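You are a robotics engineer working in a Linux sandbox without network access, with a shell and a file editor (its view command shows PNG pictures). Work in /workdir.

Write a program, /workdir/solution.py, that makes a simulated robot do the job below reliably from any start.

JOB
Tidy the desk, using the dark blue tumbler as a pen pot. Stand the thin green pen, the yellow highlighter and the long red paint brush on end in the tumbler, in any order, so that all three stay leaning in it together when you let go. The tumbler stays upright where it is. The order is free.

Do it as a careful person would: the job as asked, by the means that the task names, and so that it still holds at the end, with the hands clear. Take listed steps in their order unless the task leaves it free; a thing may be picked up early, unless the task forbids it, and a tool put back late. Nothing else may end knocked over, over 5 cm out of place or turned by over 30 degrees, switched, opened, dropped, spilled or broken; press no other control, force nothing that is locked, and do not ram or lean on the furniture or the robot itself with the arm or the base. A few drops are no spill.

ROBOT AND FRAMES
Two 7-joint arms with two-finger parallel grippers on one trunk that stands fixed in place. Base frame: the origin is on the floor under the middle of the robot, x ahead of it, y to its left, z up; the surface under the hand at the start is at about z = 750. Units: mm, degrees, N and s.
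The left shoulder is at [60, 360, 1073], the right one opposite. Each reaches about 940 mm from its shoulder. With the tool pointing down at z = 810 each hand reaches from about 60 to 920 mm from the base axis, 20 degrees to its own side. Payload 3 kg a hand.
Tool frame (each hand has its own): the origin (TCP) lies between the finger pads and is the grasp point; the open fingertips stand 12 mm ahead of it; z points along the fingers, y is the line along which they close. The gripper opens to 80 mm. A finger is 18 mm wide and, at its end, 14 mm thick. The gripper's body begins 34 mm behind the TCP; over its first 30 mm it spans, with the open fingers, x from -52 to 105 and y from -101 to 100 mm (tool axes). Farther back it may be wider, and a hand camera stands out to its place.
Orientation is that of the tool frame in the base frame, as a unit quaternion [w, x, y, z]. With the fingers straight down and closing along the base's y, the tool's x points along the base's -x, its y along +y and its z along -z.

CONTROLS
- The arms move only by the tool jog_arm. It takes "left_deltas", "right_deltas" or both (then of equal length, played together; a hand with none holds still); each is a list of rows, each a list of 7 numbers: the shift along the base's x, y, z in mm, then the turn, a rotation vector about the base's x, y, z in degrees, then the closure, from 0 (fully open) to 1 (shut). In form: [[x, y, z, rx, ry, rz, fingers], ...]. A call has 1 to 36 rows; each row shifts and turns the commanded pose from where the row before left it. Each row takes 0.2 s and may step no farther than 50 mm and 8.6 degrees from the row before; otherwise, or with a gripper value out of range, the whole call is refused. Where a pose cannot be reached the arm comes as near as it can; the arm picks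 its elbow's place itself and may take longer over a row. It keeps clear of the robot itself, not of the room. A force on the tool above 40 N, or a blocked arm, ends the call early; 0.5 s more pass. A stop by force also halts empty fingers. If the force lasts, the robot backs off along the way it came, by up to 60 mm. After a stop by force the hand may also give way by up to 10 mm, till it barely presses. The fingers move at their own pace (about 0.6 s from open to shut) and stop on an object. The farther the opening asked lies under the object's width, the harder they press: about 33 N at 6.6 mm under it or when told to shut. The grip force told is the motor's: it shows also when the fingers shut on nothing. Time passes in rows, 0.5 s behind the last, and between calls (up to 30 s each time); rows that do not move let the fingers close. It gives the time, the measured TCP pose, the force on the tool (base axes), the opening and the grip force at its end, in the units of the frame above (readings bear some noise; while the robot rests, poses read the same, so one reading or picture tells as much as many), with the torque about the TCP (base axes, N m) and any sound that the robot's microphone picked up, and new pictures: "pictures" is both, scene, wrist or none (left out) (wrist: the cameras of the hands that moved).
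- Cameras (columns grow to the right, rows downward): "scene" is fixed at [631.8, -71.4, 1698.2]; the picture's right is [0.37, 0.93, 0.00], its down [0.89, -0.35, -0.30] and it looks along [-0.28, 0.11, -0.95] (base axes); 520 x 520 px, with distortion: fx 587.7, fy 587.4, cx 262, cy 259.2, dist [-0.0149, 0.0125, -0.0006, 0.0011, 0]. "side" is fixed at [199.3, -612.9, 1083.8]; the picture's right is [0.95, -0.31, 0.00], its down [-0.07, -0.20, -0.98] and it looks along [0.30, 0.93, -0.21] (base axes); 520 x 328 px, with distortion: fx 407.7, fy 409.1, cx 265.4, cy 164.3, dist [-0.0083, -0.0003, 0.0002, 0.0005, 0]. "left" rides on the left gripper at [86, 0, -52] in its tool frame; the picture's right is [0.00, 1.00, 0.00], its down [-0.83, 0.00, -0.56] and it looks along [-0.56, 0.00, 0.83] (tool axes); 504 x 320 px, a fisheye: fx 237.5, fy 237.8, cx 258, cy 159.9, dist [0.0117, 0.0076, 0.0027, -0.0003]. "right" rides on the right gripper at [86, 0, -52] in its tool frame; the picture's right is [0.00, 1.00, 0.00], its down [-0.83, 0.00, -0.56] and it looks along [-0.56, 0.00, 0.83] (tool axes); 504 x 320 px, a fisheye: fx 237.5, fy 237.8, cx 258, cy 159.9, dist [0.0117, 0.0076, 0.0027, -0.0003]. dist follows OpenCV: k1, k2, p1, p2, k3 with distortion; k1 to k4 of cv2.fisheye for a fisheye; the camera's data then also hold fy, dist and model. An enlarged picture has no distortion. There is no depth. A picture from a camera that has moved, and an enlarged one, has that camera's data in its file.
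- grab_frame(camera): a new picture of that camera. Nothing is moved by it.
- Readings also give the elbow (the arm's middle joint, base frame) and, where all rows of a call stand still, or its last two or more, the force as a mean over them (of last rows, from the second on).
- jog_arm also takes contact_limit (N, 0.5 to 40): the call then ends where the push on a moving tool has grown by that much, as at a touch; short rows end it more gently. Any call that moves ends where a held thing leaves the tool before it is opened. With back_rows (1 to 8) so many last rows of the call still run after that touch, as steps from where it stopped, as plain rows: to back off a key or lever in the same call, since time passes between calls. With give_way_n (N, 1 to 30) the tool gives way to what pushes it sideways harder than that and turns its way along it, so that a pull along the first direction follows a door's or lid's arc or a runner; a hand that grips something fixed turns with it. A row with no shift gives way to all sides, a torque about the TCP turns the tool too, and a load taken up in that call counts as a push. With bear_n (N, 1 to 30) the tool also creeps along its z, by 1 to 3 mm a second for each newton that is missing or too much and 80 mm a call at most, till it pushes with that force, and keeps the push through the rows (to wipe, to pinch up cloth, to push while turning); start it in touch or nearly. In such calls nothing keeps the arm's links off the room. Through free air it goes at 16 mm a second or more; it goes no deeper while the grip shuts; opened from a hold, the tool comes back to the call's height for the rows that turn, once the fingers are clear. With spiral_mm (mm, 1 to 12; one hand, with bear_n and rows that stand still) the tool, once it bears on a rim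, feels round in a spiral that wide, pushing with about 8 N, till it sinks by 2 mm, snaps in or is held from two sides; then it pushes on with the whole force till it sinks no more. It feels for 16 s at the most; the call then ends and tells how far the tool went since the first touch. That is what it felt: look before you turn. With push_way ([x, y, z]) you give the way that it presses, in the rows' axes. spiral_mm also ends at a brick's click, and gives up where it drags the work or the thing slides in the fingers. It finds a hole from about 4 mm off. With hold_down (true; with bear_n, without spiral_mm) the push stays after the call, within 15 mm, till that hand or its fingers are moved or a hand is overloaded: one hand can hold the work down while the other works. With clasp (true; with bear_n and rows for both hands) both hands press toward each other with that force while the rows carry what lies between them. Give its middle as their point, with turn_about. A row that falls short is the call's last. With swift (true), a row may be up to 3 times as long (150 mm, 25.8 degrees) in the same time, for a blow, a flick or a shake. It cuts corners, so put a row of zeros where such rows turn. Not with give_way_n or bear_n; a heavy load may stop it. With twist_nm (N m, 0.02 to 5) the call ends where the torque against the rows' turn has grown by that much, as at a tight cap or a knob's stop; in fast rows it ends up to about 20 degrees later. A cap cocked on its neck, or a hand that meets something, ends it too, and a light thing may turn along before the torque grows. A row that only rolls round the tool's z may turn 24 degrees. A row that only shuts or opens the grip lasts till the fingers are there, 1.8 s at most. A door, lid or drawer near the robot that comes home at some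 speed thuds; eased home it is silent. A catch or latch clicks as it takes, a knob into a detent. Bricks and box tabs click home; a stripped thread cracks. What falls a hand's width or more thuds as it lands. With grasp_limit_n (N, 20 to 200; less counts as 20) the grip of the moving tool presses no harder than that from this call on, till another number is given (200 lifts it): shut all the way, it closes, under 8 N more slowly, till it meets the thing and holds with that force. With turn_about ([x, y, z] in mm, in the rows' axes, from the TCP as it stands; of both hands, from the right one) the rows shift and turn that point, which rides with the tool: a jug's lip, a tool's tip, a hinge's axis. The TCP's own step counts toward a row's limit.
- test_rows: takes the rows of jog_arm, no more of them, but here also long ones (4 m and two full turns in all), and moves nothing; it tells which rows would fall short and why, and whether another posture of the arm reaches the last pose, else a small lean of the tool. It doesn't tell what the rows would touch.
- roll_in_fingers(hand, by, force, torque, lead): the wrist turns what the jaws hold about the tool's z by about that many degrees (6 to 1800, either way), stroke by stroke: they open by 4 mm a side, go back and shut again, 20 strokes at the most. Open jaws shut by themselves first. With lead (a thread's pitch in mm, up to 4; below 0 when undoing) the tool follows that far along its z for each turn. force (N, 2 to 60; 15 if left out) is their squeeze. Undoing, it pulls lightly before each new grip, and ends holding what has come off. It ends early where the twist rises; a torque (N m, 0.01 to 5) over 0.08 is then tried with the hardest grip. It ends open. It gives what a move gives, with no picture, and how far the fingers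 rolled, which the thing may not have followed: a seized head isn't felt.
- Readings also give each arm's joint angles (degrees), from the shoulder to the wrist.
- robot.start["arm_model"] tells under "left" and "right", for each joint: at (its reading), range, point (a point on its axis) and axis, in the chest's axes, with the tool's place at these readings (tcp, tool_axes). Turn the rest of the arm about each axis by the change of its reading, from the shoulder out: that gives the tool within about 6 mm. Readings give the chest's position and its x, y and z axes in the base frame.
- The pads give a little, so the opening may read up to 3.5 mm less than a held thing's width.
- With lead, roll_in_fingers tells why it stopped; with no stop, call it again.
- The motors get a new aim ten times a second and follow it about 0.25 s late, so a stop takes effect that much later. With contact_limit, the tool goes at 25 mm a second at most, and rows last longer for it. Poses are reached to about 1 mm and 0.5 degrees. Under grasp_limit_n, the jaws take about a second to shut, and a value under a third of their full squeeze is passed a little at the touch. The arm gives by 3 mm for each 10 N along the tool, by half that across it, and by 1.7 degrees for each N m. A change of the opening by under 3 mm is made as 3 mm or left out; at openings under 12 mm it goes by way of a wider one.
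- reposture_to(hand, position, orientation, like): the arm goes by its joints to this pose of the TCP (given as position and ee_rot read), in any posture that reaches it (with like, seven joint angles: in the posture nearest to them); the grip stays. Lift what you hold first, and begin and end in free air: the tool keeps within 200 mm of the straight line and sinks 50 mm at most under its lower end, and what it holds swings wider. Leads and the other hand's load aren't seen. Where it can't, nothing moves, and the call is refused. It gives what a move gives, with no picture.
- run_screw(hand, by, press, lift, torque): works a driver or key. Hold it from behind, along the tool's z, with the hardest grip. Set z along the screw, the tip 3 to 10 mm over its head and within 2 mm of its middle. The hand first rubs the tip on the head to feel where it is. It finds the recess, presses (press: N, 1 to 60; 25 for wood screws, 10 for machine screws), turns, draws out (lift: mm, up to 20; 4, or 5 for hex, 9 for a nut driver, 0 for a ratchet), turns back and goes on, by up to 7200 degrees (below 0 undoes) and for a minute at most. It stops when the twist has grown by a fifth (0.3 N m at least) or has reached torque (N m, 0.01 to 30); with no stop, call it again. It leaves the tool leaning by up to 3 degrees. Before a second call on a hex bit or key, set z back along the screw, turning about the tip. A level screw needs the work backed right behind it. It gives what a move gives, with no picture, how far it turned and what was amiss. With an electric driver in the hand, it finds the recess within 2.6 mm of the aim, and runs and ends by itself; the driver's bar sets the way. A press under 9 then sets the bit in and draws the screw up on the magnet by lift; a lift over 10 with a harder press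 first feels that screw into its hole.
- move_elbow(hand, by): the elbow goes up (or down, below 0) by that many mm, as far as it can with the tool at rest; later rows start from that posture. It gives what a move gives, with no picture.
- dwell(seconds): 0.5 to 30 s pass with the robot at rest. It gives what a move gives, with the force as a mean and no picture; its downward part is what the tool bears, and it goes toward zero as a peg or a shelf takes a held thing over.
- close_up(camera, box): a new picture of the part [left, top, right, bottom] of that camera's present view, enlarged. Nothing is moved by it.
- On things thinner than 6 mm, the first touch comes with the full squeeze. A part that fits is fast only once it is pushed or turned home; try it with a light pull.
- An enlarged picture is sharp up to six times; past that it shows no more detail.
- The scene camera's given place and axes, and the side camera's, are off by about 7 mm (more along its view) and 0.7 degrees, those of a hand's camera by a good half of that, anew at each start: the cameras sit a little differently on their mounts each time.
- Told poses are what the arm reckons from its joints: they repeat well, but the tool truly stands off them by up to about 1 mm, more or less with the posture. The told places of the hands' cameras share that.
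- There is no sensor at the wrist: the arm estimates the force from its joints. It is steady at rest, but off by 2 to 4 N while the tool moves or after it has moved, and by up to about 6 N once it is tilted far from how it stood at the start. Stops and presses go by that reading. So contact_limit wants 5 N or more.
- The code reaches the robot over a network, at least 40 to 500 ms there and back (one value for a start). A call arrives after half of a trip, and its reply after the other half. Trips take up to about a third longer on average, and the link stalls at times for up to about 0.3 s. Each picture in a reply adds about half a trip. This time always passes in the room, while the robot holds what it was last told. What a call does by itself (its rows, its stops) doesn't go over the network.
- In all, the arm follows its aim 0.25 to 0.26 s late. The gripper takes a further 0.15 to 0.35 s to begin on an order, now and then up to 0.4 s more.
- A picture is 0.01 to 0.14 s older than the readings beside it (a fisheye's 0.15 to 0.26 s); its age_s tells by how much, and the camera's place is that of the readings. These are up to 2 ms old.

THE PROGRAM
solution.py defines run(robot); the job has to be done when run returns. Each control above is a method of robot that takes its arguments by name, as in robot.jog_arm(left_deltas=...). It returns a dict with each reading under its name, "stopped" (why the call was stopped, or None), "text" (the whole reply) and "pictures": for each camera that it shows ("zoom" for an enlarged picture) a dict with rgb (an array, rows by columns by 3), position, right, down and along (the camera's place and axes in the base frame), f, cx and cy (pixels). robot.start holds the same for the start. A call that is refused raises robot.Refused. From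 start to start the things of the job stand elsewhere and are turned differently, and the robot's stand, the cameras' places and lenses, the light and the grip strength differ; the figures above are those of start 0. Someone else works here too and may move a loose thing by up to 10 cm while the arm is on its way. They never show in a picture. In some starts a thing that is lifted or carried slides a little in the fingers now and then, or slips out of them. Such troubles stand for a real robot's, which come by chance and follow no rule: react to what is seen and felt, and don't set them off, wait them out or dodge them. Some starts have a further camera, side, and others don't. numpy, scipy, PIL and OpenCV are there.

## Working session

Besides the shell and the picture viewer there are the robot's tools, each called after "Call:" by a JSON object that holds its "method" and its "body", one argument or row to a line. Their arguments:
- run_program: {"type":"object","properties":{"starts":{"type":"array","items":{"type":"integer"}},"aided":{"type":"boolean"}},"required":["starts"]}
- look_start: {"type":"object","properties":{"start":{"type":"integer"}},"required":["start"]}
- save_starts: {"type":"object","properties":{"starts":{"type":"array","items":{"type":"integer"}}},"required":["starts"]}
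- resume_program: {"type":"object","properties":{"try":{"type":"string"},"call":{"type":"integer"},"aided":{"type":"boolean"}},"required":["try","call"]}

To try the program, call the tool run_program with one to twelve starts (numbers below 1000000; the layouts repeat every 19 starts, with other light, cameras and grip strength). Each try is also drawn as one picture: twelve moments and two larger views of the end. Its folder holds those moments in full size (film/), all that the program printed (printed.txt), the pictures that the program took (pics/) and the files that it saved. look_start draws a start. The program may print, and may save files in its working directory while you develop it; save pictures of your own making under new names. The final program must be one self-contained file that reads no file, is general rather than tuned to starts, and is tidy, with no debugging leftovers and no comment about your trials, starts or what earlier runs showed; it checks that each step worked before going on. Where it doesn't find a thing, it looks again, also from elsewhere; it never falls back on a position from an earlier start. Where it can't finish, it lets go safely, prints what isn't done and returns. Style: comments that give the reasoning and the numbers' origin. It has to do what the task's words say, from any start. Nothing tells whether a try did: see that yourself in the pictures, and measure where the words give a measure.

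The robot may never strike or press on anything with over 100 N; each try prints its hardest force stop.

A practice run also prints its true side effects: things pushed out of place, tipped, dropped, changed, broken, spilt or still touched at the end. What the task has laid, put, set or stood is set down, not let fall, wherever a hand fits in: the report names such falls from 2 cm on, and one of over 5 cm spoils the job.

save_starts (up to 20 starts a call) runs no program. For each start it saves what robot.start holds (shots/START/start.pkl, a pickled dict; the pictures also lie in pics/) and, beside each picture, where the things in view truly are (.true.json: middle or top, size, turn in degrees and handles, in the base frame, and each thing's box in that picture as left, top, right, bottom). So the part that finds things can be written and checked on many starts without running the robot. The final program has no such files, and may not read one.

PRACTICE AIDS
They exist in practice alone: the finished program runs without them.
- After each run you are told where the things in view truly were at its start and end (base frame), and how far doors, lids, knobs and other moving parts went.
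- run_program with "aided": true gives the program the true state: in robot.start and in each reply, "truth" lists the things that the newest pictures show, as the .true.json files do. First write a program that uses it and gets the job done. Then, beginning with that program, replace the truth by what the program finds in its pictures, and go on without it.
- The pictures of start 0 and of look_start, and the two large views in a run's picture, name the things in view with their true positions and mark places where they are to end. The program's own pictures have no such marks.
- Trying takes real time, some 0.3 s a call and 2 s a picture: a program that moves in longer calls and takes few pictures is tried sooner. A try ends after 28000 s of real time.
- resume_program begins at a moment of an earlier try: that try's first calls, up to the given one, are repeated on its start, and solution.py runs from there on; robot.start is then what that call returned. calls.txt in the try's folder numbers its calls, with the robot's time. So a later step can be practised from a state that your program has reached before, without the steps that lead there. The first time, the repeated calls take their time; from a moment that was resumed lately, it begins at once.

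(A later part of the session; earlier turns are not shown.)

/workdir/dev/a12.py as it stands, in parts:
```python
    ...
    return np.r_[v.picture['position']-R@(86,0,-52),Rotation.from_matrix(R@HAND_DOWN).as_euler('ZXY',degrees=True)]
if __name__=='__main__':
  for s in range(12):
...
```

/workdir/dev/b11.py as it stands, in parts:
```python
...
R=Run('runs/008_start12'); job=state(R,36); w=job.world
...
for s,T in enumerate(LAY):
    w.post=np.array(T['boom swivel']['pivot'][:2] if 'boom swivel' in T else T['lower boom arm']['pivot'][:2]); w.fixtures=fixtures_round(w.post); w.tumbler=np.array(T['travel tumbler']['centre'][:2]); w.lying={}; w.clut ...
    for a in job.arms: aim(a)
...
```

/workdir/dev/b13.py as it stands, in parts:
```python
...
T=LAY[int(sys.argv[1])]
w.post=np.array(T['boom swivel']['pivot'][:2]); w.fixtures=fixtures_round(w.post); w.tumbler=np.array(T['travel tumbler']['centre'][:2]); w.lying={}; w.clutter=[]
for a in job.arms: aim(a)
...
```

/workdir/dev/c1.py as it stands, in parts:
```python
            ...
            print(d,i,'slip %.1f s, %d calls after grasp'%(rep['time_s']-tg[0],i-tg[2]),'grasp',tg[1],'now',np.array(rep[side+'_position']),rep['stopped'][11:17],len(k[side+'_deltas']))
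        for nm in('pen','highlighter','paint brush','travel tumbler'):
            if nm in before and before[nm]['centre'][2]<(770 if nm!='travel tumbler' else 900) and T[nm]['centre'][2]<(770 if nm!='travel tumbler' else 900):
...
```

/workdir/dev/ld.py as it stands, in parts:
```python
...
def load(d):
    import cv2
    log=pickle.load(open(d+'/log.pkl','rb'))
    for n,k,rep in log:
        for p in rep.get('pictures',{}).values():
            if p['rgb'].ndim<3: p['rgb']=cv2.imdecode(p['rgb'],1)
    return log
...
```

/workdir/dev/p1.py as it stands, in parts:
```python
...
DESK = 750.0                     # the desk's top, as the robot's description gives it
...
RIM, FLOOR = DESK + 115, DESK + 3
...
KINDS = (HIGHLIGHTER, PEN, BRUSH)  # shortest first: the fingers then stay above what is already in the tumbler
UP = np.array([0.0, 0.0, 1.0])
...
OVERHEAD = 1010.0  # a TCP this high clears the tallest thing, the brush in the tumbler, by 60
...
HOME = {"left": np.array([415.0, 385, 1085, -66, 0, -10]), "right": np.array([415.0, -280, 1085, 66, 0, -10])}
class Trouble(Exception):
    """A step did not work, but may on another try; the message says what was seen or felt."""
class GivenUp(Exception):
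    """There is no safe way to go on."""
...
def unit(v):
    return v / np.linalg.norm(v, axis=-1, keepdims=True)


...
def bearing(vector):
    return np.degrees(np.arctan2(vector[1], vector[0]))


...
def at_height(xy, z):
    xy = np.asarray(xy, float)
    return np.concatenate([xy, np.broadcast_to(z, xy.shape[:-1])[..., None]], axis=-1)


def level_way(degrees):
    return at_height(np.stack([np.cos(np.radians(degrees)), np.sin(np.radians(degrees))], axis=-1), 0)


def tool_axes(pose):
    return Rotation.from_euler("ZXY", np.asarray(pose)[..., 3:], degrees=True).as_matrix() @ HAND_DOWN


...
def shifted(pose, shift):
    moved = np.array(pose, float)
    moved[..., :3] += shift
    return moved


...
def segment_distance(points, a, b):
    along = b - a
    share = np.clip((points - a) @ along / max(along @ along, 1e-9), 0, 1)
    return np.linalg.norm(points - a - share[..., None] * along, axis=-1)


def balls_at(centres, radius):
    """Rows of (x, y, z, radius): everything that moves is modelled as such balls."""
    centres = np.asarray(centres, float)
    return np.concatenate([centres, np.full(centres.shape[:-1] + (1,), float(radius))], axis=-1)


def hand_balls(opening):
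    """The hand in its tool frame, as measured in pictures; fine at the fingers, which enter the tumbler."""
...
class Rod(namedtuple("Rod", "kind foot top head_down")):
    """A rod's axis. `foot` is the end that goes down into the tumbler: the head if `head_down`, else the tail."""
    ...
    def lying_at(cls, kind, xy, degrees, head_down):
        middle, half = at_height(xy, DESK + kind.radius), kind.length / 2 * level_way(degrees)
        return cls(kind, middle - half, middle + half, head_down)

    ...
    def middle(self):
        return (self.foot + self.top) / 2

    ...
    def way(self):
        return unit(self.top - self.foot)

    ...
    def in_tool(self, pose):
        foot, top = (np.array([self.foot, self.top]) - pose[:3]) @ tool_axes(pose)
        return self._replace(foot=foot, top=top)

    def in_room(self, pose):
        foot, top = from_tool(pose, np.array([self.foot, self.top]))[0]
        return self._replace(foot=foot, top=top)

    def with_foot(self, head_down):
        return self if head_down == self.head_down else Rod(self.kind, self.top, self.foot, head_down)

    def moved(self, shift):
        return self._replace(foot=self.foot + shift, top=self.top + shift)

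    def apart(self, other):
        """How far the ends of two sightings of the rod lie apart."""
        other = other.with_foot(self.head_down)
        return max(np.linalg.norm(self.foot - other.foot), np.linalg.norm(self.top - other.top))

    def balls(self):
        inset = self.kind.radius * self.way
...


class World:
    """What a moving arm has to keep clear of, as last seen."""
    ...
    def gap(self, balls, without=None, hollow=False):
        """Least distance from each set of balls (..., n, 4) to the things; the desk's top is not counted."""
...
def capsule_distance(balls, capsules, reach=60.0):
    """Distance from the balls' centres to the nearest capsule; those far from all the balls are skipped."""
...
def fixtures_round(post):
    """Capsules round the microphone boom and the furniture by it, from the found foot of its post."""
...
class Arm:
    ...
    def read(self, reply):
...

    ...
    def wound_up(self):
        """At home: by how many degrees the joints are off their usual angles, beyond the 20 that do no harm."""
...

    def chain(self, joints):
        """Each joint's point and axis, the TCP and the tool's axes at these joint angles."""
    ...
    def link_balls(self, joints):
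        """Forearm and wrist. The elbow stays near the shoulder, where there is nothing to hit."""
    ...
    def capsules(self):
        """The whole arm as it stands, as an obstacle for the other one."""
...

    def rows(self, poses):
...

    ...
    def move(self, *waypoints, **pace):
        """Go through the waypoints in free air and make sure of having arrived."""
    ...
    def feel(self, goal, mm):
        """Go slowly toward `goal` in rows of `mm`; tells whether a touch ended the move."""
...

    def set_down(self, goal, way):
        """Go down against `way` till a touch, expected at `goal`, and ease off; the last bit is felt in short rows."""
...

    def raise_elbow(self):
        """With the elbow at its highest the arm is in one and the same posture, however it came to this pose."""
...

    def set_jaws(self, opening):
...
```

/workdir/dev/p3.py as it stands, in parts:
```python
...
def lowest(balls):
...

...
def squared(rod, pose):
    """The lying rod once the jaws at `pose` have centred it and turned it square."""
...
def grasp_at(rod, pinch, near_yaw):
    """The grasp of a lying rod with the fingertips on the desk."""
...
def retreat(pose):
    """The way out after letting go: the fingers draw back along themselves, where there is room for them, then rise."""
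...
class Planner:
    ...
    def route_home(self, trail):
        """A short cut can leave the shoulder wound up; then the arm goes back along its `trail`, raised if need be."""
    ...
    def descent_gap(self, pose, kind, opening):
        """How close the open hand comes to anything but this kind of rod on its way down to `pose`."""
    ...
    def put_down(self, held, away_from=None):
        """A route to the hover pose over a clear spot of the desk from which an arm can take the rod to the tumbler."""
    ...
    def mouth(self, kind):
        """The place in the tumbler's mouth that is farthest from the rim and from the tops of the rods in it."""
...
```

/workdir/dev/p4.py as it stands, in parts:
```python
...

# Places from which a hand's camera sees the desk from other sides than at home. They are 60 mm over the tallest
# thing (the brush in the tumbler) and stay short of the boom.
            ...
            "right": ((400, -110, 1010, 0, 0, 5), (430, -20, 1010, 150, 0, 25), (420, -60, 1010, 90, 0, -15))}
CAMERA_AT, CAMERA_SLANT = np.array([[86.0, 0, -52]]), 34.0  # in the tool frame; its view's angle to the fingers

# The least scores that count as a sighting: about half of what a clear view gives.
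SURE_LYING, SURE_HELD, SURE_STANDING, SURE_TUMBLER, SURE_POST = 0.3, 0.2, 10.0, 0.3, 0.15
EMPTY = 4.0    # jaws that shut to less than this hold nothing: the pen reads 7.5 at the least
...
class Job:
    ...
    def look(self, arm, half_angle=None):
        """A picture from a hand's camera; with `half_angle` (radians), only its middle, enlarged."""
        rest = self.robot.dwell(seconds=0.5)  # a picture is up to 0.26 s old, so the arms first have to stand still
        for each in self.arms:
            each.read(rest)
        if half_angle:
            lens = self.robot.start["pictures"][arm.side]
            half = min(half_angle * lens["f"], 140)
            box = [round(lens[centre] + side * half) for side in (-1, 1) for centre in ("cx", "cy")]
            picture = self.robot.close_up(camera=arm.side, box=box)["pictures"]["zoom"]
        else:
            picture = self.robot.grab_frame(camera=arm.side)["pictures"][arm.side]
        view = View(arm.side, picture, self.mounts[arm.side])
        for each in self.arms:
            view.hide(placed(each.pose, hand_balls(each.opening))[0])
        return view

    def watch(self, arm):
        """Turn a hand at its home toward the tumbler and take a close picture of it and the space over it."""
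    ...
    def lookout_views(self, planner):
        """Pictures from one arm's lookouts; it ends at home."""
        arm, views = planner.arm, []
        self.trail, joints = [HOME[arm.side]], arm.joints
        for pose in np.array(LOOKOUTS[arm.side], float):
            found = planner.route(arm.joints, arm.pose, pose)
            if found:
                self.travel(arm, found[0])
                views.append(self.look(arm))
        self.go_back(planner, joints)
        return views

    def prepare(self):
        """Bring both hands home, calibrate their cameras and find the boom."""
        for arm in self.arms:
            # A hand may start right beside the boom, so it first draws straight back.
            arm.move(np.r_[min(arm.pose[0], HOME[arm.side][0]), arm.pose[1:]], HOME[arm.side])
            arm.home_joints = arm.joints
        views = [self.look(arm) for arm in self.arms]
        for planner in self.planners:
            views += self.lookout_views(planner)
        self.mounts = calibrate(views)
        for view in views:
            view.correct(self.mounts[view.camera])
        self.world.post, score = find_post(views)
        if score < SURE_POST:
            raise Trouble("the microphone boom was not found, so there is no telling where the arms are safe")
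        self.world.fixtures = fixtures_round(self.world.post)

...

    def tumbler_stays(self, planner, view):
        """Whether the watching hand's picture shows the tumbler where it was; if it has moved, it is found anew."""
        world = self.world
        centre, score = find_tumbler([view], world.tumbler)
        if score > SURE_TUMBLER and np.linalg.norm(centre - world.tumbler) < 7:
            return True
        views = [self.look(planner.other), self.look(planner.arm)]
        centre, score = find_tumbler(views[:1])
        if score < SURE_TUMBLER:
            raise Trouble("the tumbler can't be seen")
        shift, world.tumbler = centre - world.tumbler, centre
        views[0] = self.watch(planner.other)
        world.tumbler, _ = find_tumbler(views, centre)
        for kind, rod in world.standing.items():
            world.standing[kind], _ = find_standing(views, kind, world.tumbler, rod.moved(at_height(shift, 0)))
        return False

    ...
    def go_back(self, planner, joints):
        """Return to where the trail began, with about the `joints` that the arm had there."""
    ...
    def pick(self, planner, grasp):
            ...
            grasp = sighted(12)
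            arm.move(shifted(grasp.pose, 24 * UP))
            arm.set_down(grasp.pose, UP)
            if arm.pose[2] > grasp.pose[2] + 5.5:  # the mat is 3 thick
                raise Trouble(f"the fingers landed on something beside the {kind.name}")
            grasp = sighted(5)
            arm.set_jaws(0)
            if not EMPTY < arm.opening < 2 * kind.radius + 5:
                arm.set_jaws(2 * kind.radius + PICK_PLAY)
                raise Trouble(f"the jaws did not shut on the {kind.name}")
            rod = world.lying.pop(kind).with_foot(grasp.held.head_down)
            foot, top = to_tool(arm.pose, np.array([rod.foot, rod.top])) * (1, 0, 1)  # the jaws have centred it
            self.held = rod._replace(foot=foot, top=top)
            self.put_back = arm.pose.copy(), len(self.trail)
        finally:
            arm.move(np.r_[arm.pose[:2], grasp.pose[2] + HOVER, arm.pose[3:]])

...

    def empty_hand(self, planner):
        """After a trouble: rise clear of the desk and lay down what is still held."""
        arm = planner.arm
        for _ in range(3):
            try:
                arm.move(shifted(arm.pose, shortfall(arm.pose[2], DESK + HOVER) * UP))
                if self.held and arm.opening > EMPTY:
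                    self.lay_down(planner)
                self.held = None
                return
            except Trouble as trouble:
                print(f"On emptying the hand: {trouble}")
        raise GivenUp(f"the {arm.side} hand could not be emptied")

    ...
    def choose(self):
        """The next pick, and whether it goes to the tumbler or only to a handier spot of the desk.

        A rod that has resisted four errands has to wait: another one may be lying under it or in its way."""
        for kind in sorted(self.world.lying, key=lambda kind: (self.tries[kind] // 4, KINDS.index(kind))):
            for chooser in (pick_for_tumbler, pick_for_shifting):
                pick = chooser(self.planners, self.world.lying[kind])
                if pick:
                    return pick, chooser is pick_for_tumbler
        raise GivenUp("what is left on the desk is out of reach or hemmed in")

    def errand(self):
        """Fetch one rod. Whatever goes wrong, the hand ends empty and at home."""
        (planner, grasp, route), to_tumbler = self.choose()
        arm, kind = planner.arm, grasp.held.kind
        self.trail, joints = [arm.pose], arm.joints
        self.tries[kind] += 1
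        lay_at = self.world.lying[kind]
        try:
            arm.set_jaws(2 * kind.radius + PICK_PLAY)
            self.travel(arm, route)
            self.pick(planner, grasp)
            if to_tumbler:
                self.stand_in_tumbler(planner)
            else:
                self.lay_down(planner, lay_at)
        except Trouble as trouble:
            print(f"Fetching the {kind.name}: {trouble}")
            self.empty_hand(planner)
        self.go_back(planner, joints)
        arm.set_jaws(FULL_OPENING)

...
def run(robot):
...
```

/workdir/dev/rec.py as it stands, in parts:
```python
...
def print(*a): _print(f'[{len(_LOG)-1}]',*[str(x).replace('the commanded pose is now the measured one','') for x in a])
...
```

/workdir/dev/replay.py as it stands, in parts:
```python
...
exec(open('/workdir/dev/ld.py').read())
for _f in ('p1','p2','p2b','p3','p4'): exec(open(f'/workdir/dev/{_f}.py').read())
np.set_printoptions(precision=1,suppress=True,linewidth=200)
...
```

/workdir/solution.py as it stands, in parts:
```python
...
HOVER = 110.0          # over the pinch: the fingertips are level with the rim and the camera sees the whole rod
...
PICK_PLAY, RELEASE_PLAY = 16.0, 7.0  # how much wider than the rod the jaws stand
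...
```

```bash
cd /workdir; python3 - <<'E'
p='/workdir/dev/p4.py'; s=open(p).read()
a=s.index("# Places from which a hand's camera"); b=s.index('CAMERA_AT, CAMERA_SLANT')
s=s[:a]+'''# Poses from which a hand's camera sees the desk from other sides than at home. They stay short of the boom.
LOOKOUTS = {"left": ((400, 210, OVERHEAD, 0, 0, 5), (430, 120, OVERHEAD, -150, 0, 25), (420, 160, OVERHEAD, -90, 0, -15)),
            "right": ((400, -110, OVERHEAD, 0, 0, 5), (430, -20, OVERHEAD, 150, 0, 25), (420, -60, OVERHEAD, 90, 0, -15))}
'''+s[b:]
s=s.replace('0.3, 0.2, 10.0, 0.3, 0.15','0.3, 0.2, 10.0, 0.3, 0.3')
s=s.replace('''        self.trail, joints = [HOME[arm.side]], arm.joints
        for pose in np.array(LOOKOUTS[arm.side], float):
            found = planner.route(arm.joints, arm.pose, pose)
            if found:
                self.travel(arm, found[0])
                views.append(self.look(arm))
        self.go_back(planner, joints)
''','''        for pose in np.array(LOOKOUTS[arm.side], float):
            route = planner.route(pose)
            if route:
                self.travel(arm, route.waypoints)
                views.append(self.look(arm))
        self.go_home(planner)
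''')
s=s.replace('''            arm.home_joints = arm.joints
''','''            arm.raise_elbow()
            arm.home_joints = arm.joints
''')
a=s.index("    def tumbler_stays(self"); b=s.index('    def empty_hand(self')
s=s[:a]+'''    def find_contents(self, views, shift=(0, 0)):
        """Find the rods in the tumbler anew, after it has been moved by `shift` or they have been stirred."""
        world = self.world
        for kind, rod in world.standing.items():
            world.standing[kind], _ = find_standing(views, kind, world.tumbler, rod.moved(at_height(shift, 0)))

    def both_views(self, planner):
        return [self.watch(planner.other), self.look(planner.arm)]

    def tumbler_stays(self, views):
        """Whether a view shows the tumbler where it was. If it shows elsewhere, that is its place from now on."""
        centre, score = max((find_tumbler([view], self.world.tumbler) for view in views), key=lambda fit: fit[1])
        if score < SURE_TUMBLER:
            return False
        shift = centre - self.world.tumbler
        if np.linalg.norm(shift) < 7:
            return True
        self.world.tumbler = centre
        self.find_contents(views, shift)
        return False

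    def as_planned(self, planner):
        """Whether the pictures show the tumbler and the rod in the hand as they were planned for."""
        arm, before = planner.arm, self.held
        views = self.both_views(planner)
        if arm.opening < EMPTY:
            raise Trouble(f"the {before.kind.name} slipped out of the fingers")
        held, score = find_held(views, arm.pose, before)
        if score < SURE_HELD:
            raise Trouble(f"the {before.kind.name} can't be seen in the hand")
        if np.linalg.norm(held.foot - before.foot) > 4:
            self.held = held
        return self.tumbler_stays(views) and self.held is before

    # ------------------------------------------------------------ moving

    def travel(self, arm, waypoints):
        self.trail += waypoints
        arm.move(*waypoints)

    def go_home(self, planner):
        arm = planner.arm
        for _ in range(4):
            route = planner.route_home(self.trail)
            try:
                arm.move(*route.waypoints if route else [shifted(arm.pose, 40 * UP)])
            except Trouble as trouble:
                print(f"On the way home: {trouble}")
                continue
            if route:
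                self.trail = []
                return arm.raise_elbow() if arm.wound_up() else None
        raise GivenUp(f"no free way home for the {arm.side} hand")

    def pick(self, planner, grasp):
        """From the hover pose: go down on the rod, looking at each stage since it may be moved, pinch it and lift it."""
        arm, kind, world = planner.arm, grasp.held.kind, self.world

        def sighted(leeway):
            rod, score = find_lying([self.look(arm)], kind)
            if score < SURE_LYING or rod.apart(world.lying[kind]) > leeway:
                raise Trouble(f"the {kind.name} is not where it was seen")
            world.lying[kind] = rod
            return grasp_at(rod, grasp.pinch, arm.pose[3])

        try:
            grasp = sighted(25)
            if planner.descent_gap(grasp.pose, kind, grasp.opening) < 1:
                raise Trouble(f"no room for the hand at the {kind.name}")
            arm.move(shifted(grasp.pose, HOVER * UP))
            if arm.feel(shifted(grasp.pose, 24 * UP), 5):  # the fingertips stop short of the thickest rod's top
                raise Trouble(f"the hand met something over the {kind.name}")
            grasp = sighted(12)
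            arm.move(shifted(grasp.pose, 24 * UP))
            arm.set_down(grasp.pose, UP)
            if arm.pose[2] > grasp.pose[2] + 5.5:  # the mat is 3 thick
                raise Trouble(f"the fingers landed on something beside the {kind.name}")
            grasp = sighted(5)
            arm.set_jaws(0)
            if not EMPTY < arm.opening < 2 * kind.radius + 5 + 0.3 * abs(grasp.pinch.skew):
                arm.set_jaws(grasp.opening)
                raise Trouble(f"the jaws did not shut on the {kind.name}")
            self.held = squared(world.lying.pop(kind).with_foot(grasp.held.head_down), arm.pose).in_tool(arm.pose)
            self.put_back = arm.pose.copy(), len(self.trail)
        finally:
            arm.move(np.r_[arm.pose[:2], grasp.pose[2] + HOVER, arm.pose[3:]])

    def lower(self, planner, insertion):
        """From the entry pose, take the rod down till its foot stands on the floor; if that fails, draw it out again.

        A foot that lands on the rim tips the tumbler with less force than the arm can feel, and the rod may pivot
        in the fingers on its way. So the hold is measured once more when the foot is just inside the mouth."""
        arm, way_out = planner.arm, [insertion.entry]
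        try:
            if not arm.feel(insertion.dipped, 5):
                if not self.as_planned(planner):
                    return False
                way_out.insert(0, insertion.dipped)
                if not arm.feel(insertion.on_line, 5):
                    way_out.insert(0, insertion.on_line)
                    arm.set_down(insertion.pose, insertion.way)
            foot = self.held.in_room(arm.pose).foot
            if foot[2] < FLOOR + 12:
                way_out = []
                return True
            self.world.clutter.append((foot, foot, 2))  # it has met one of the other rods here
        finally:
            if way_out:
                arm.move(*way_out)
        self.find_contents(self.both_views(planner))
        return False

    def stand_in_tumbler(self, planner):
        arm, kind = planner.arm, self.held.kind
        self.tumbler_stays(self.both_views(planner))
        for _ in range(7):
            delivery = planner.delivery(self.held)
            if delivery is None:
                raise Trouble(f"no way into the tumbler with the {kind.name} held as it is")
            insertion, waypoints = delivery
            self.travel(arm, waypoints)
            if self.as_planned(planner) and self.lower(planner, insertion):
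                arm.set_jaws(2 * kind.radius + RELEASE_PLAY)
                self.world.standing[kind], self.held = self.held.in_room(arm.pose), None
                return arm.move(*retreat(arm.pose))
        raise Trouble(f"the {kind.name} could not be brought down to the tumbler's floor")

    def lay_down(self, planner, away_from=None):
        """Lay the held rod on a clear spot of the desk, from where it can be pinched anew, or else back where it was."""
        arm, kind = planner.arm, self.held.kind
        pinched_at, trail_then = self.put_back
        route = planner.put_down(self.held, away_from)
        waypoints = route.waypoints if route else self.trail[trail_then:][::-1] + [shifted(pinched_at, HOVER * UP)]
        self.travel(arm, waypoints)
        arm.set_down(shifted(waypoints[-1], -HOVER * UP), UP)
        arm.set_jaws(2 * kind.radius + PICK_PLAY)
        self.held = None
        arm.move(waypoints[-1])

'''+s[b:]
s=s.replace('''        (planner, grasp, route), to_tumbler = self.choose()
        arm, kind = planner.arm, grasp.held.kind
        self.trail, joints = [arm.pose], arm.joints
''','''        (planner, grasp, waypoints), to_tumbler = self.choose()
        arm, kind = planner.arm, grasp.held.kind
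''').replace('''            arm.set_jaws(2 * kind.radius + PICK_PLAY)
            self.travel(arm, route)
''','''            arm.set_jaws(grasp.opening)
            self.travel(arm, waypoints)
''').replace("        self.go_back(planner, joints)\n        arm.set_jaws","        self.go_home(planner)\n        arm.set_jaws")
s=s.replace('''        A rod that has resisted four errands has to wait: another one may be lying under it or in its way."""
        for kind in sorted(self.world.lying, key=lambda kind: (self.tries[kind] // 4, KINDS.index(kind))):
            for chooser in (pick_for_tumbler, pick_for_shifting):
''','''        A rod that has resisted three errands is shifted, which is the more forgiving pinch; after five it has to
        wait, for another one may be lying under it or in its way."""
        for kind in sorted(self.world.lying, key=lambda kind: (self.tries[kind] // 5, KINDS.index(kind))):
            for chooser in (pick_for_tumbler, pick_for_shifting)[::-1 if self.tries[kind] % 5 == 3 else 1]:
''')
open(p,'w').write(s)
E
cat > dev/mock.py <<'E'
# offline dry run: a kinematic mock of the robot, the finders replaced by noisy truth
import sys,time,pickle,json,glob,traceback
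for _f in ('p1','p2','p2b','p3','p4'): exec(compile(open(f'/workdir/dev/{_f}.py').read(),_f,'exec'))
np.set_printoptions(precision=0,suppress=True,linewidth=200)
LAY=pickle.load(open('/workdir/dev/layouts.pkl','rb'))
def truth_rod(kind,t):
    return Rod.lying_at(kind,t['centre'][:2],t['yaw'],False)
class Body(Arm):
    def step(s,pos,R,extra=None):
        def ln(J,e): return J.T@np.linalg.solve(J@J.T+1e-5*np.eye(6),e)
        q=s.joints
        for _ in range(8):
            pts,ax,tcp,tool=s.chain(q); e=np.r_[(pos-tcp)/1000,cv2.Rodrigues(R@tool.T)[0][:,0]]
            if np.abs(e).max()<2e-4: break
            J=np.c_[np.cross(ax,tcp-pts)/1000,ax].T; st=ln(J,e); st*=min(1,0.15/np.abs(st).max())
            al=np.clip(st,*(s.limits.T-q)); fr=al==st
            if not fr.all(): st=al*~fr+ln(J*fr,e-J@(al*~fr))
            q=np.clip(q+st,*s.limits.T)
        s.joints=q; _,_,s.pos,s.R=s.chain(q)
        ok=np.linalg.norm(s.pos-pos)<3 and np.linalg.norm(cv2.Rodrigues(R@s.R.T)[0])<0.03
        if ok: s.pos,s.R=pos,R
        return ok
    def elbow(s):
        for _ in range(200):
            pts,ax,tcp,tool=s.chain(s.joints); J=np.c_[np.cross(ax,tcp-pts)/1000,ax].T; n=np.linalg.svd(J)[2][-1]
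            z=[s.chain(s.joints+d*0.02*n)[0][3,2] for d in(-1,0,1)]; k=int(np.argmax(z))
            q=s.joints+(k-1)*0.02*n
            if k==1 or (q<s.limits[:,0]).any() or (q>s.limits[:,1]).any(): break
            s.joints=q; s.step(s.pos,s.R)
    def put(s,b): return np.c_[s.pos+b[:,:3]@s.R.T,b[:,3]]
class Mock:
    class Refused(Exception): pass
    def __init__(s,layout,seed,scatter):
        s.rng=np.random.default_rng(seed); s.start=pickle.load(open(f'/workdir/shots/{layout}/start.pkl','rb')); T=LAY[layout]
        s.w=w=World(); w.post=np.array(T['boom swivel' if 'boom swivel' in T else 'lower boom arm']['pivot'][:2]); w.fixtures=fixtures_round(w.post)
        w.tumbler=np.array(T['travel tumbler']['centre'][:2]); w.lying={k:truth_rod(k,T[k.name]) for k in KINDS}
        for n,t in T.items():
            if 'wallet' in n:
                d=level_way(t['yaw']); c=at_height(t['centre'][:2],DESK+7); e=np.cross(UP,d)
                w.clutter+=[(c+d*t['size'][0]/2+e*u*t['size'][1],c-d*t['size'][0]/2+e*u*t['size'][1],8) for u in np.linspace(-.5,.5,8)]
        s.b={h:Body(s,h) for h in('left','right')}
        for b in s.b.values(): b.pos,b.R=b.pose[:3].copy(),tool_axes(b.pose); b.held=None; b.step(b.pos,b.R)
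        s.notes=[]; s.calls=0; s.scatter=scatter; s.moves=1 if scatter else 0; s.slip=None; s.slips=2 if scatter else 0
        for _ in range(scatter-1): s.disturb(KINDS[s.rng.integers(3)] if s.rng.random()<.7 else None)
    def on_desk(s,pts):
        o=np.float32([(-415,680),(-380,300),(-325,100),(-305,45),(-260,12),(300,10),(300,680)])
        return min(cv2.pointPolygonTest(o,tuple(map(float,p[:2]-s.w.post)),True) for p in pts)
    def disturb(s,kind,rod=None,far=100):
        w=s.w
        for _ in range(200):
            a=s.rng.uniform(0,360); sh=level_way(a)*s.rng.uniform(.3,1)*far
            if kind is None:
                t=w.tumbler; w.tumbler=None; st,w.standing=w.standing,{}; c=t+sh[:2]
                ok=w.gap(balls_at([at_height(c,DESK+10),at_height(c,RIM-30)],40))>10 and s.on_desk([c])>45; w.standing=st
                w.tumbler=c if ok else t
                if ok: w.standing={k:r.moved(sh) for k,r in st.items()}; return s.note(f'tumbler moved to {c-w.post}',False)
            else:
                r=rod or w.lying[kind]; r=Rod.lying_at(kind,r.middle[:2]+sh[:2],bearing(r.way)+s.rng.normal(0,20),r.head_down)
                if w.gap(r.balls(),kind)>(1 if rod else 8) and s.on_desk([r.foot,r.top])>5: w.lying[kind]=r; return s.note(f'{kind.name} now at {r.middle[:2]-w.post} {bearing(r.way):.0f}',False)
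        if rod: w.lying[kind]=Rod.lying_at(kind,w.post+(-230,250),0,False)
    def note(s,t,bad=True):
        t=('!! ' if bad else '   ')+t
        if not s.notes or s.notes[-1][:22]!=t[:22]: s.notes.append(t); print(t)
    def reply(s,stopped=None):
        s.calls+=1; r={'stopped':stopped,'pictures':{'left':0,'right':0,'zoom':0}}
        for h,b in s.b.items():
            x,y,z,w=Rotation.from_matrix(b.R).as_quat()
            r.update({f'{h}_position':b.pos.tolist(),f'{h}_ee_rot':[w,x,y,z],f'{h}_joint angles':np.degrees(b.joints).tolist(),f'{h}_opening':b.opening})
        return r
    def dwell(s,**k): return s.reply()
    grab_frame=close_up=dwell
    def move_elbow(s,hand,by): s.b[hand].elbow(); return s.reply()
    def world_rod(s,b): return b.held._replace(foot=b.pos+b.R@b.held.foot,top=b.pos+b.R@b.held.top)
    def jaws(s,b,c):
        o=80*(1-c); w=s.w
        if c==1 and not b.held:
            b.opening=0.
            for k,r in list(w.lying.items()):
                if segment_distance(b.pos*(1,1,0),r.foot*(1,1,0),r.top*(1,1,0))<9 and b.pos[2]<DESK+22:
                    yaw=bearing(-b.R[:,0]); 
                    if r.way@level_way(yaw)<0: r=r.with_foot(not r.head_down)
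                    r=squared(r,np.r_[b.pos,yaw]); f,t=(np.array([r.foot,r.top])-b.pos)@b.R
                    b.held=r._replace(foot=f,top=t); del w.lying[k]; b.opening=2*k.radius-1
                    s.slip=s.rng.integers(3,14) if s.slips and s.rng.random()<.3 else None
                    s.pivot=s.rng.normal(0,6) if s.scatter and s.rng.random()<.3 else 0
                    break
        elif c<1:
            b.opening=o
            if b.held:
                r=s.world_rod(b); b.held=None; k=r.kind; low=min(r.foot[2],r.top[2])
                if np.linalg.norm(r.foot[:2]-w.tumbler)<30 and r.way[2]>.8:
                    if low>FLOOR+20: s.note(f'{k.name} fell {low-FLOOR:.0f} into the tumbler')
                    lean=unit(r.way[:2]+1e-6); c=r.foot[:2]+np.linspace(0,70,141)[:,None]*lean; c=c[np.linalg.norm(c-w.tumbler,axis=1)<37-k.radius][-1]
                    f=at_height(r.foot[:2],FLOOR); w.standing[k]=r._replace(foot=f,top=f+k.length*unit(at_height(c,RIM)-f))
                else:
                    if low>DESK+25: s.note(f'{k.name} fell {low-DESK:.0f}')
                    w.lying[k]=Rod.lying_at(k,r.middle[:2]+s.rng.normal(0,3,2),bearing(r.way)+s.rng.normal(0,3),r.head_down)
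    def jog_arm(s,left_deltas=None,right_deltas=None,contact_limit=None):
        side='left' if left_deltas else 'right'; b=s.b[side]; o=s.b['right' if left_deltas else 'left']; w=s.w; rows=np.array(left_deltas or right_deltas)
        assert len(rows)<=36 and np.linalg.norm(rows[:,:3],axis=1).max()<=50 and np.linalg.norm(rows[:,3:6],axis=1).max()<=8.6,'refused'
        for row in rows:
            if row[6]!=b.closure: b.closure=row[6]; s.jaws(b,row[6])
            p0,R0,q0=b.pos,b.R,b.joints
            if not b.step(p0+row[:3],Rotation.from_rotvec(row[3:6],degrees=True).as_matrix()@R0): s.note(f'{side} fell short q={np.degrees(b.joints)}'); return s.reply()
            hand=b.put(hand_balls(b.opening)); rod=b.held and s.world_rod(b); kind=rod and rod.kind
            deep=DESK-min(lowest(hand[:24]),lowest(hand[:]) ,99999 if not rod else min(lowest(rod.balls()),rod.foot[2]-3 if rod.way[2]>.8 else 9999))
            if deep>1.0 and row[2]<0:
                if not contact_limit: s.note(f'{side} hit the desk')
                b.step(b.pos+UP*(deep-1),b.R); return s.reply('touch')
            g=w.gap(hand,None,True)
            if g<-1.5 and not(w.standing and np.linalg.norm(b.pos[:2]-w.tumbler)<75 and b.pos[2]<960 and b.opening>2 and not rod): s.note(f'{side} hand hits by {-g:.0f} at {b.pos-at_height(w.tumbler,0)} from the tumbler')
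            if rod:
                st,w.standing=w.standing,{}; g=w.gap(rod.balls(),None,True); w.standing=st
                if g<-3: s.note(f'held rod hits by {-g:.0f} at {rod.foot-at_height(w.tumbler,0)}')
            L=b.link_balls(b.joints)
            if w.gap(L)<0 : s.note(f'{side} links hit by {-w.gap(L):.0f}')
            if (capsule_distance(L,o.capsules())-L[:,3]).min()<-15: s.note('arms touch')
            if rod and row[2]>10 and s.pivot:
                r=Rotation.from_euler('y',s.pivot,degrees=True); b.held=b.held._replace(foot=r.apply(b.held.foot),top=r.apply(b.held.top)); s.pivot=0
            if rod and s.slip is not None and np.abs(row[:3]).max()>8:
                s.slip-=1
                if s.slip<=0:
                    s.slip=None; s.slips-=1; b.held=None; b.opening=0.; s.disturb(kind,rod,60); return s.reply('the held thing left the tool')
            if s.moves and not rod and contact_limit and 820<b.pos[2]<826 and s.rng.random()<.5:
                s.moves-=1; k=min(w.lying,key=lambda k:segment_distance(b.pos,w.lying[k].foot,w.lying[k].top)); 
                for _ in range(20):
                    old=w.lying[k]; s.disturb(k)
                    if w.gap(hand-(0,0,55,0))>3: break
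                    w.lying[k]=old
        return s.reply()
class View:
    def __init__(s,camera,*a): s.camera=camera
    def hide(s,b): pass
    def correct(s,m): pass
    def without_tumbler(s,c): return s
def calibrate(v): return {'left':0,'right':0}
def find_post(v): return M.w.post+M.rng.normal(0,1.5,2),1
def find_clutter(v): return list(M.w.clutter)
def find_tumbler(v,near=None): return M.w.tumbler+M.rng.normal(0,.8,2),1
def find_lying(v,k):
    r=M.w.lying.get(k)
    if not r: return Rod.lying_at(k,(0,0),0,False),0
    r=r.with_foot(False); return Rod.lying_at(k,r.middle[:2]+M.rng.normal(0,.7,2),bearing(r.way)+M.rng.normal(0,.4),False),1
def find_standing(v,k,t,before=None):
    r=M.w.standing.get(k)
    if not r: return before,0
    return r._replace(foot=r.foot+at_height(M.rng.normal(0,3,2),0),top=r.top+at_height(M.rng.normal(0,2,2),0)),50
def find_held(v,pose,held):
    h=next((b.held for b in M.b.values() if b.held),None)
    return (h._replace(foot=h.foot+M.rng.normal(0,1,3)*(1,0,1)).with_foot(held.head_down),1) if h else (held,0)
_choose=Job.choose
def choose(s):
    t=time.process_time(); r=_choose(s); p=r[0]; M.errands+=1; M.shifts+=not r[1]
    print('  >','stand' if r[1] else 'SHIFT',p.grasp.held.kind.name,p.planner.arm.side,p.grasp.pose,np.array(p.grasp.pinch[:4],float),'cost %.0f'%p.grasp.cost,len(p.waypoints),'%.1fs'%(time.process_time()-t)); return r
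Job.choose=choose
_lower=Job.lower
def lower(s,p,i): print('    in',i.pose[3:],'cost %.0f'%i.cost,np.degrees(p.arm.joints)); return _lower(s,p,i)
Job.lower=lower
if __name__=='__main__':
    scatter=int(sys.argv[1]); seeds=[]
    for a in sys.argv[2:]: seeds+=list(range(*map(int,a.split(':')))) if ':' in a else [int(a)]
    for seed in seeds:
        print('=====',seed,'layout',seed%19); M=Mock(seed%19,seed,scatter); M.errands=M.shifts=0; t=time.process_time()
        try: run(M)
        except Exception: traceback.print_exc(file=sys.stdout)
        bad=[n for n in M.notes if n[0]=='!']
        print('RESULT',seed,'OK' if len(M.w.standing)==3 else 'FAIL','errands',M.errands,'shifts',M.shifts,'bad',len(bad),'calls',M.calls,'cpu %.0f'%(time.process_time()-t),flush=True)
E
export OMP_NUM_THREADS=1 OPENBLAS_NUM_THREADS=1; timeout 500 python3 dev/mock.py 0 0 16
```

```text
===== 0 layout 0
  > stand highlighter left [505. 129. 765.  -7.   0.  30.] [  0. 110.  30.   0.] cost 5 1 1.8s
    in [-48.  -1. -47.] cost 25 [-26.  30.  52. 123. -34.  -4.   1.]
  > stand pen left [393.  20. 765. 108.   0.  40.] [  1. 122.  40.   0.] cost 0 1 1.7s
    in [-48.  -8. -43.] cost 19 [-99. -23. 120. 117.  83.  37. -80.]
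  > stand paint brush left [461. 180. 765.  -0.   0.  40.] [  0. 130.  40.   0.] cost 0 1 1.7s
    in [-48.   2. -39.] cost 19 [-35.  28.  63. 121. -43.  11.   8.]
Done: all three stand in the tumbler.
RESULT 0 OK errands 3 shifts 0 bad 0 calls 181 cpu 8
===== 16 layout 16Traceback (most recent call last):
  File "/workdir/dev/mock.py", line 163, in <module>
    print('=====',seed,'layout',seed%19); M=Mock(seed%19,seed,scatter); M.errands=M.shifts=0; t=time.process_time()
                                            ~~~~^^^^^^^^^^^^^^^^^^^^^^
  File "/workdir/dev/mock.py", line 39, in __init__
    d=level_way(t['yaw']); c=at_height(t['centre'][:2],DESK+7); e=np.cross(UP,d)
                ~^^^^^^^
KeyError: 'yaw'
```

```bash
cd /workdir; python3 - <<'E'
import pickle
L=pickle.load(open('dev/layouts.pkl','rb'))
for i,T in enumerate(L):
    post=T['boom swivel' if 'boom swivel' in T else 'lower boom arm']['pivot'][:2]
    print(i,post,[(n,t['centre'],t.get('yaw'),t.get('size'),t.get('corners')) for n,t in T.items() if 'wallet' in n][:1])
print(set(n for T in L for n in T))
E
```

```text
0 [700.0, -166.0] []
1 [650.0, -216.0] []
2 [650.0, -166.0] []
3 [650.0, -216.0] [('leather wallet', [663.0, 113.0, 757.0], None, None, [[721.0, 133.0, 756.0], [665.0, 174.0, 758.0], [605.0, 93.0, 756.0], [662.0, 52.0, 756.0]])]
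4 [650.0, -216.0] []
5 [650.0, -216.0] [('leather wallet', [663.0, 114.0, 757.0], None, None, [[721.0, 133.0, 756.0], [665.0, 174.0, 758.0], [605.0, 93.0, 756.0], [662.0, 52.0, 756.0]])]
6 [650.0, -266.0] []
7 [650.0, -166.0] []
8 [700.0, -266.0] []
9 [700.0, -216.0] []
10 [700.0, -216.0] []
11 [650.0, -216.0] []
12 [650.0, -216.0] []
13 [650.0, -266.0] []
14 [650.0, -266.0] [('leather wallet', [663.0, 64.0, 757.0], None, None, [[721.0, 83.0, 756.0], [665.0, 124.0, 758.0], [605.0, 43.0, 756.0], [662.0, 2.0, 756.0]])]
15 [650.0, -216.0] [('leather wallet', [663.0, 114.0, 757.0], None, None, [[721.0, 133.0, 756.0], [665.0, 174.0, 758.0], [605.0, 93.0, 756.0], [662.0, 52.0, 756.0]])]
16 [650.0, -216.0] [('leather wallet', [663.0, 113.0, 757.0], None, None, [[721.0, 133.0, 756.0], [665.0, 174.0, 758.0], [605.0, 93.0, 756.0], [662.0, 52.0, 756.0]])]
17 [650.0, -216.0] [('leather wallet', [663.0, 113.0, 757.0], None, None, [[721.0, 133.0, 756.0], [665.0, 174.0, 758.0], [605.0, 93.0, 756.0], [662.0, 52.0, 756.0]])]
18 [650.0, -216.0] []
{'black keyboard star key', 'computer mouse', 'black keyboard number pad three key', 'pen', 'paint brush', 'black keyboard number pad minus key', 'black keyboard plus key', 'upper boom arm', 'boom swivel', 'leather wallet', 'travel tumbler', 'highlighter', 'black keyboard mute key', 'knotted sock', 'mouse wheel', 'studio speaker', 'black keyboard number pad enter key', 'black keyboard rec key', 'lower boom arm', 'microphone', 'black keyboard number pad dot key', 'black keyboard calc key'}
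```

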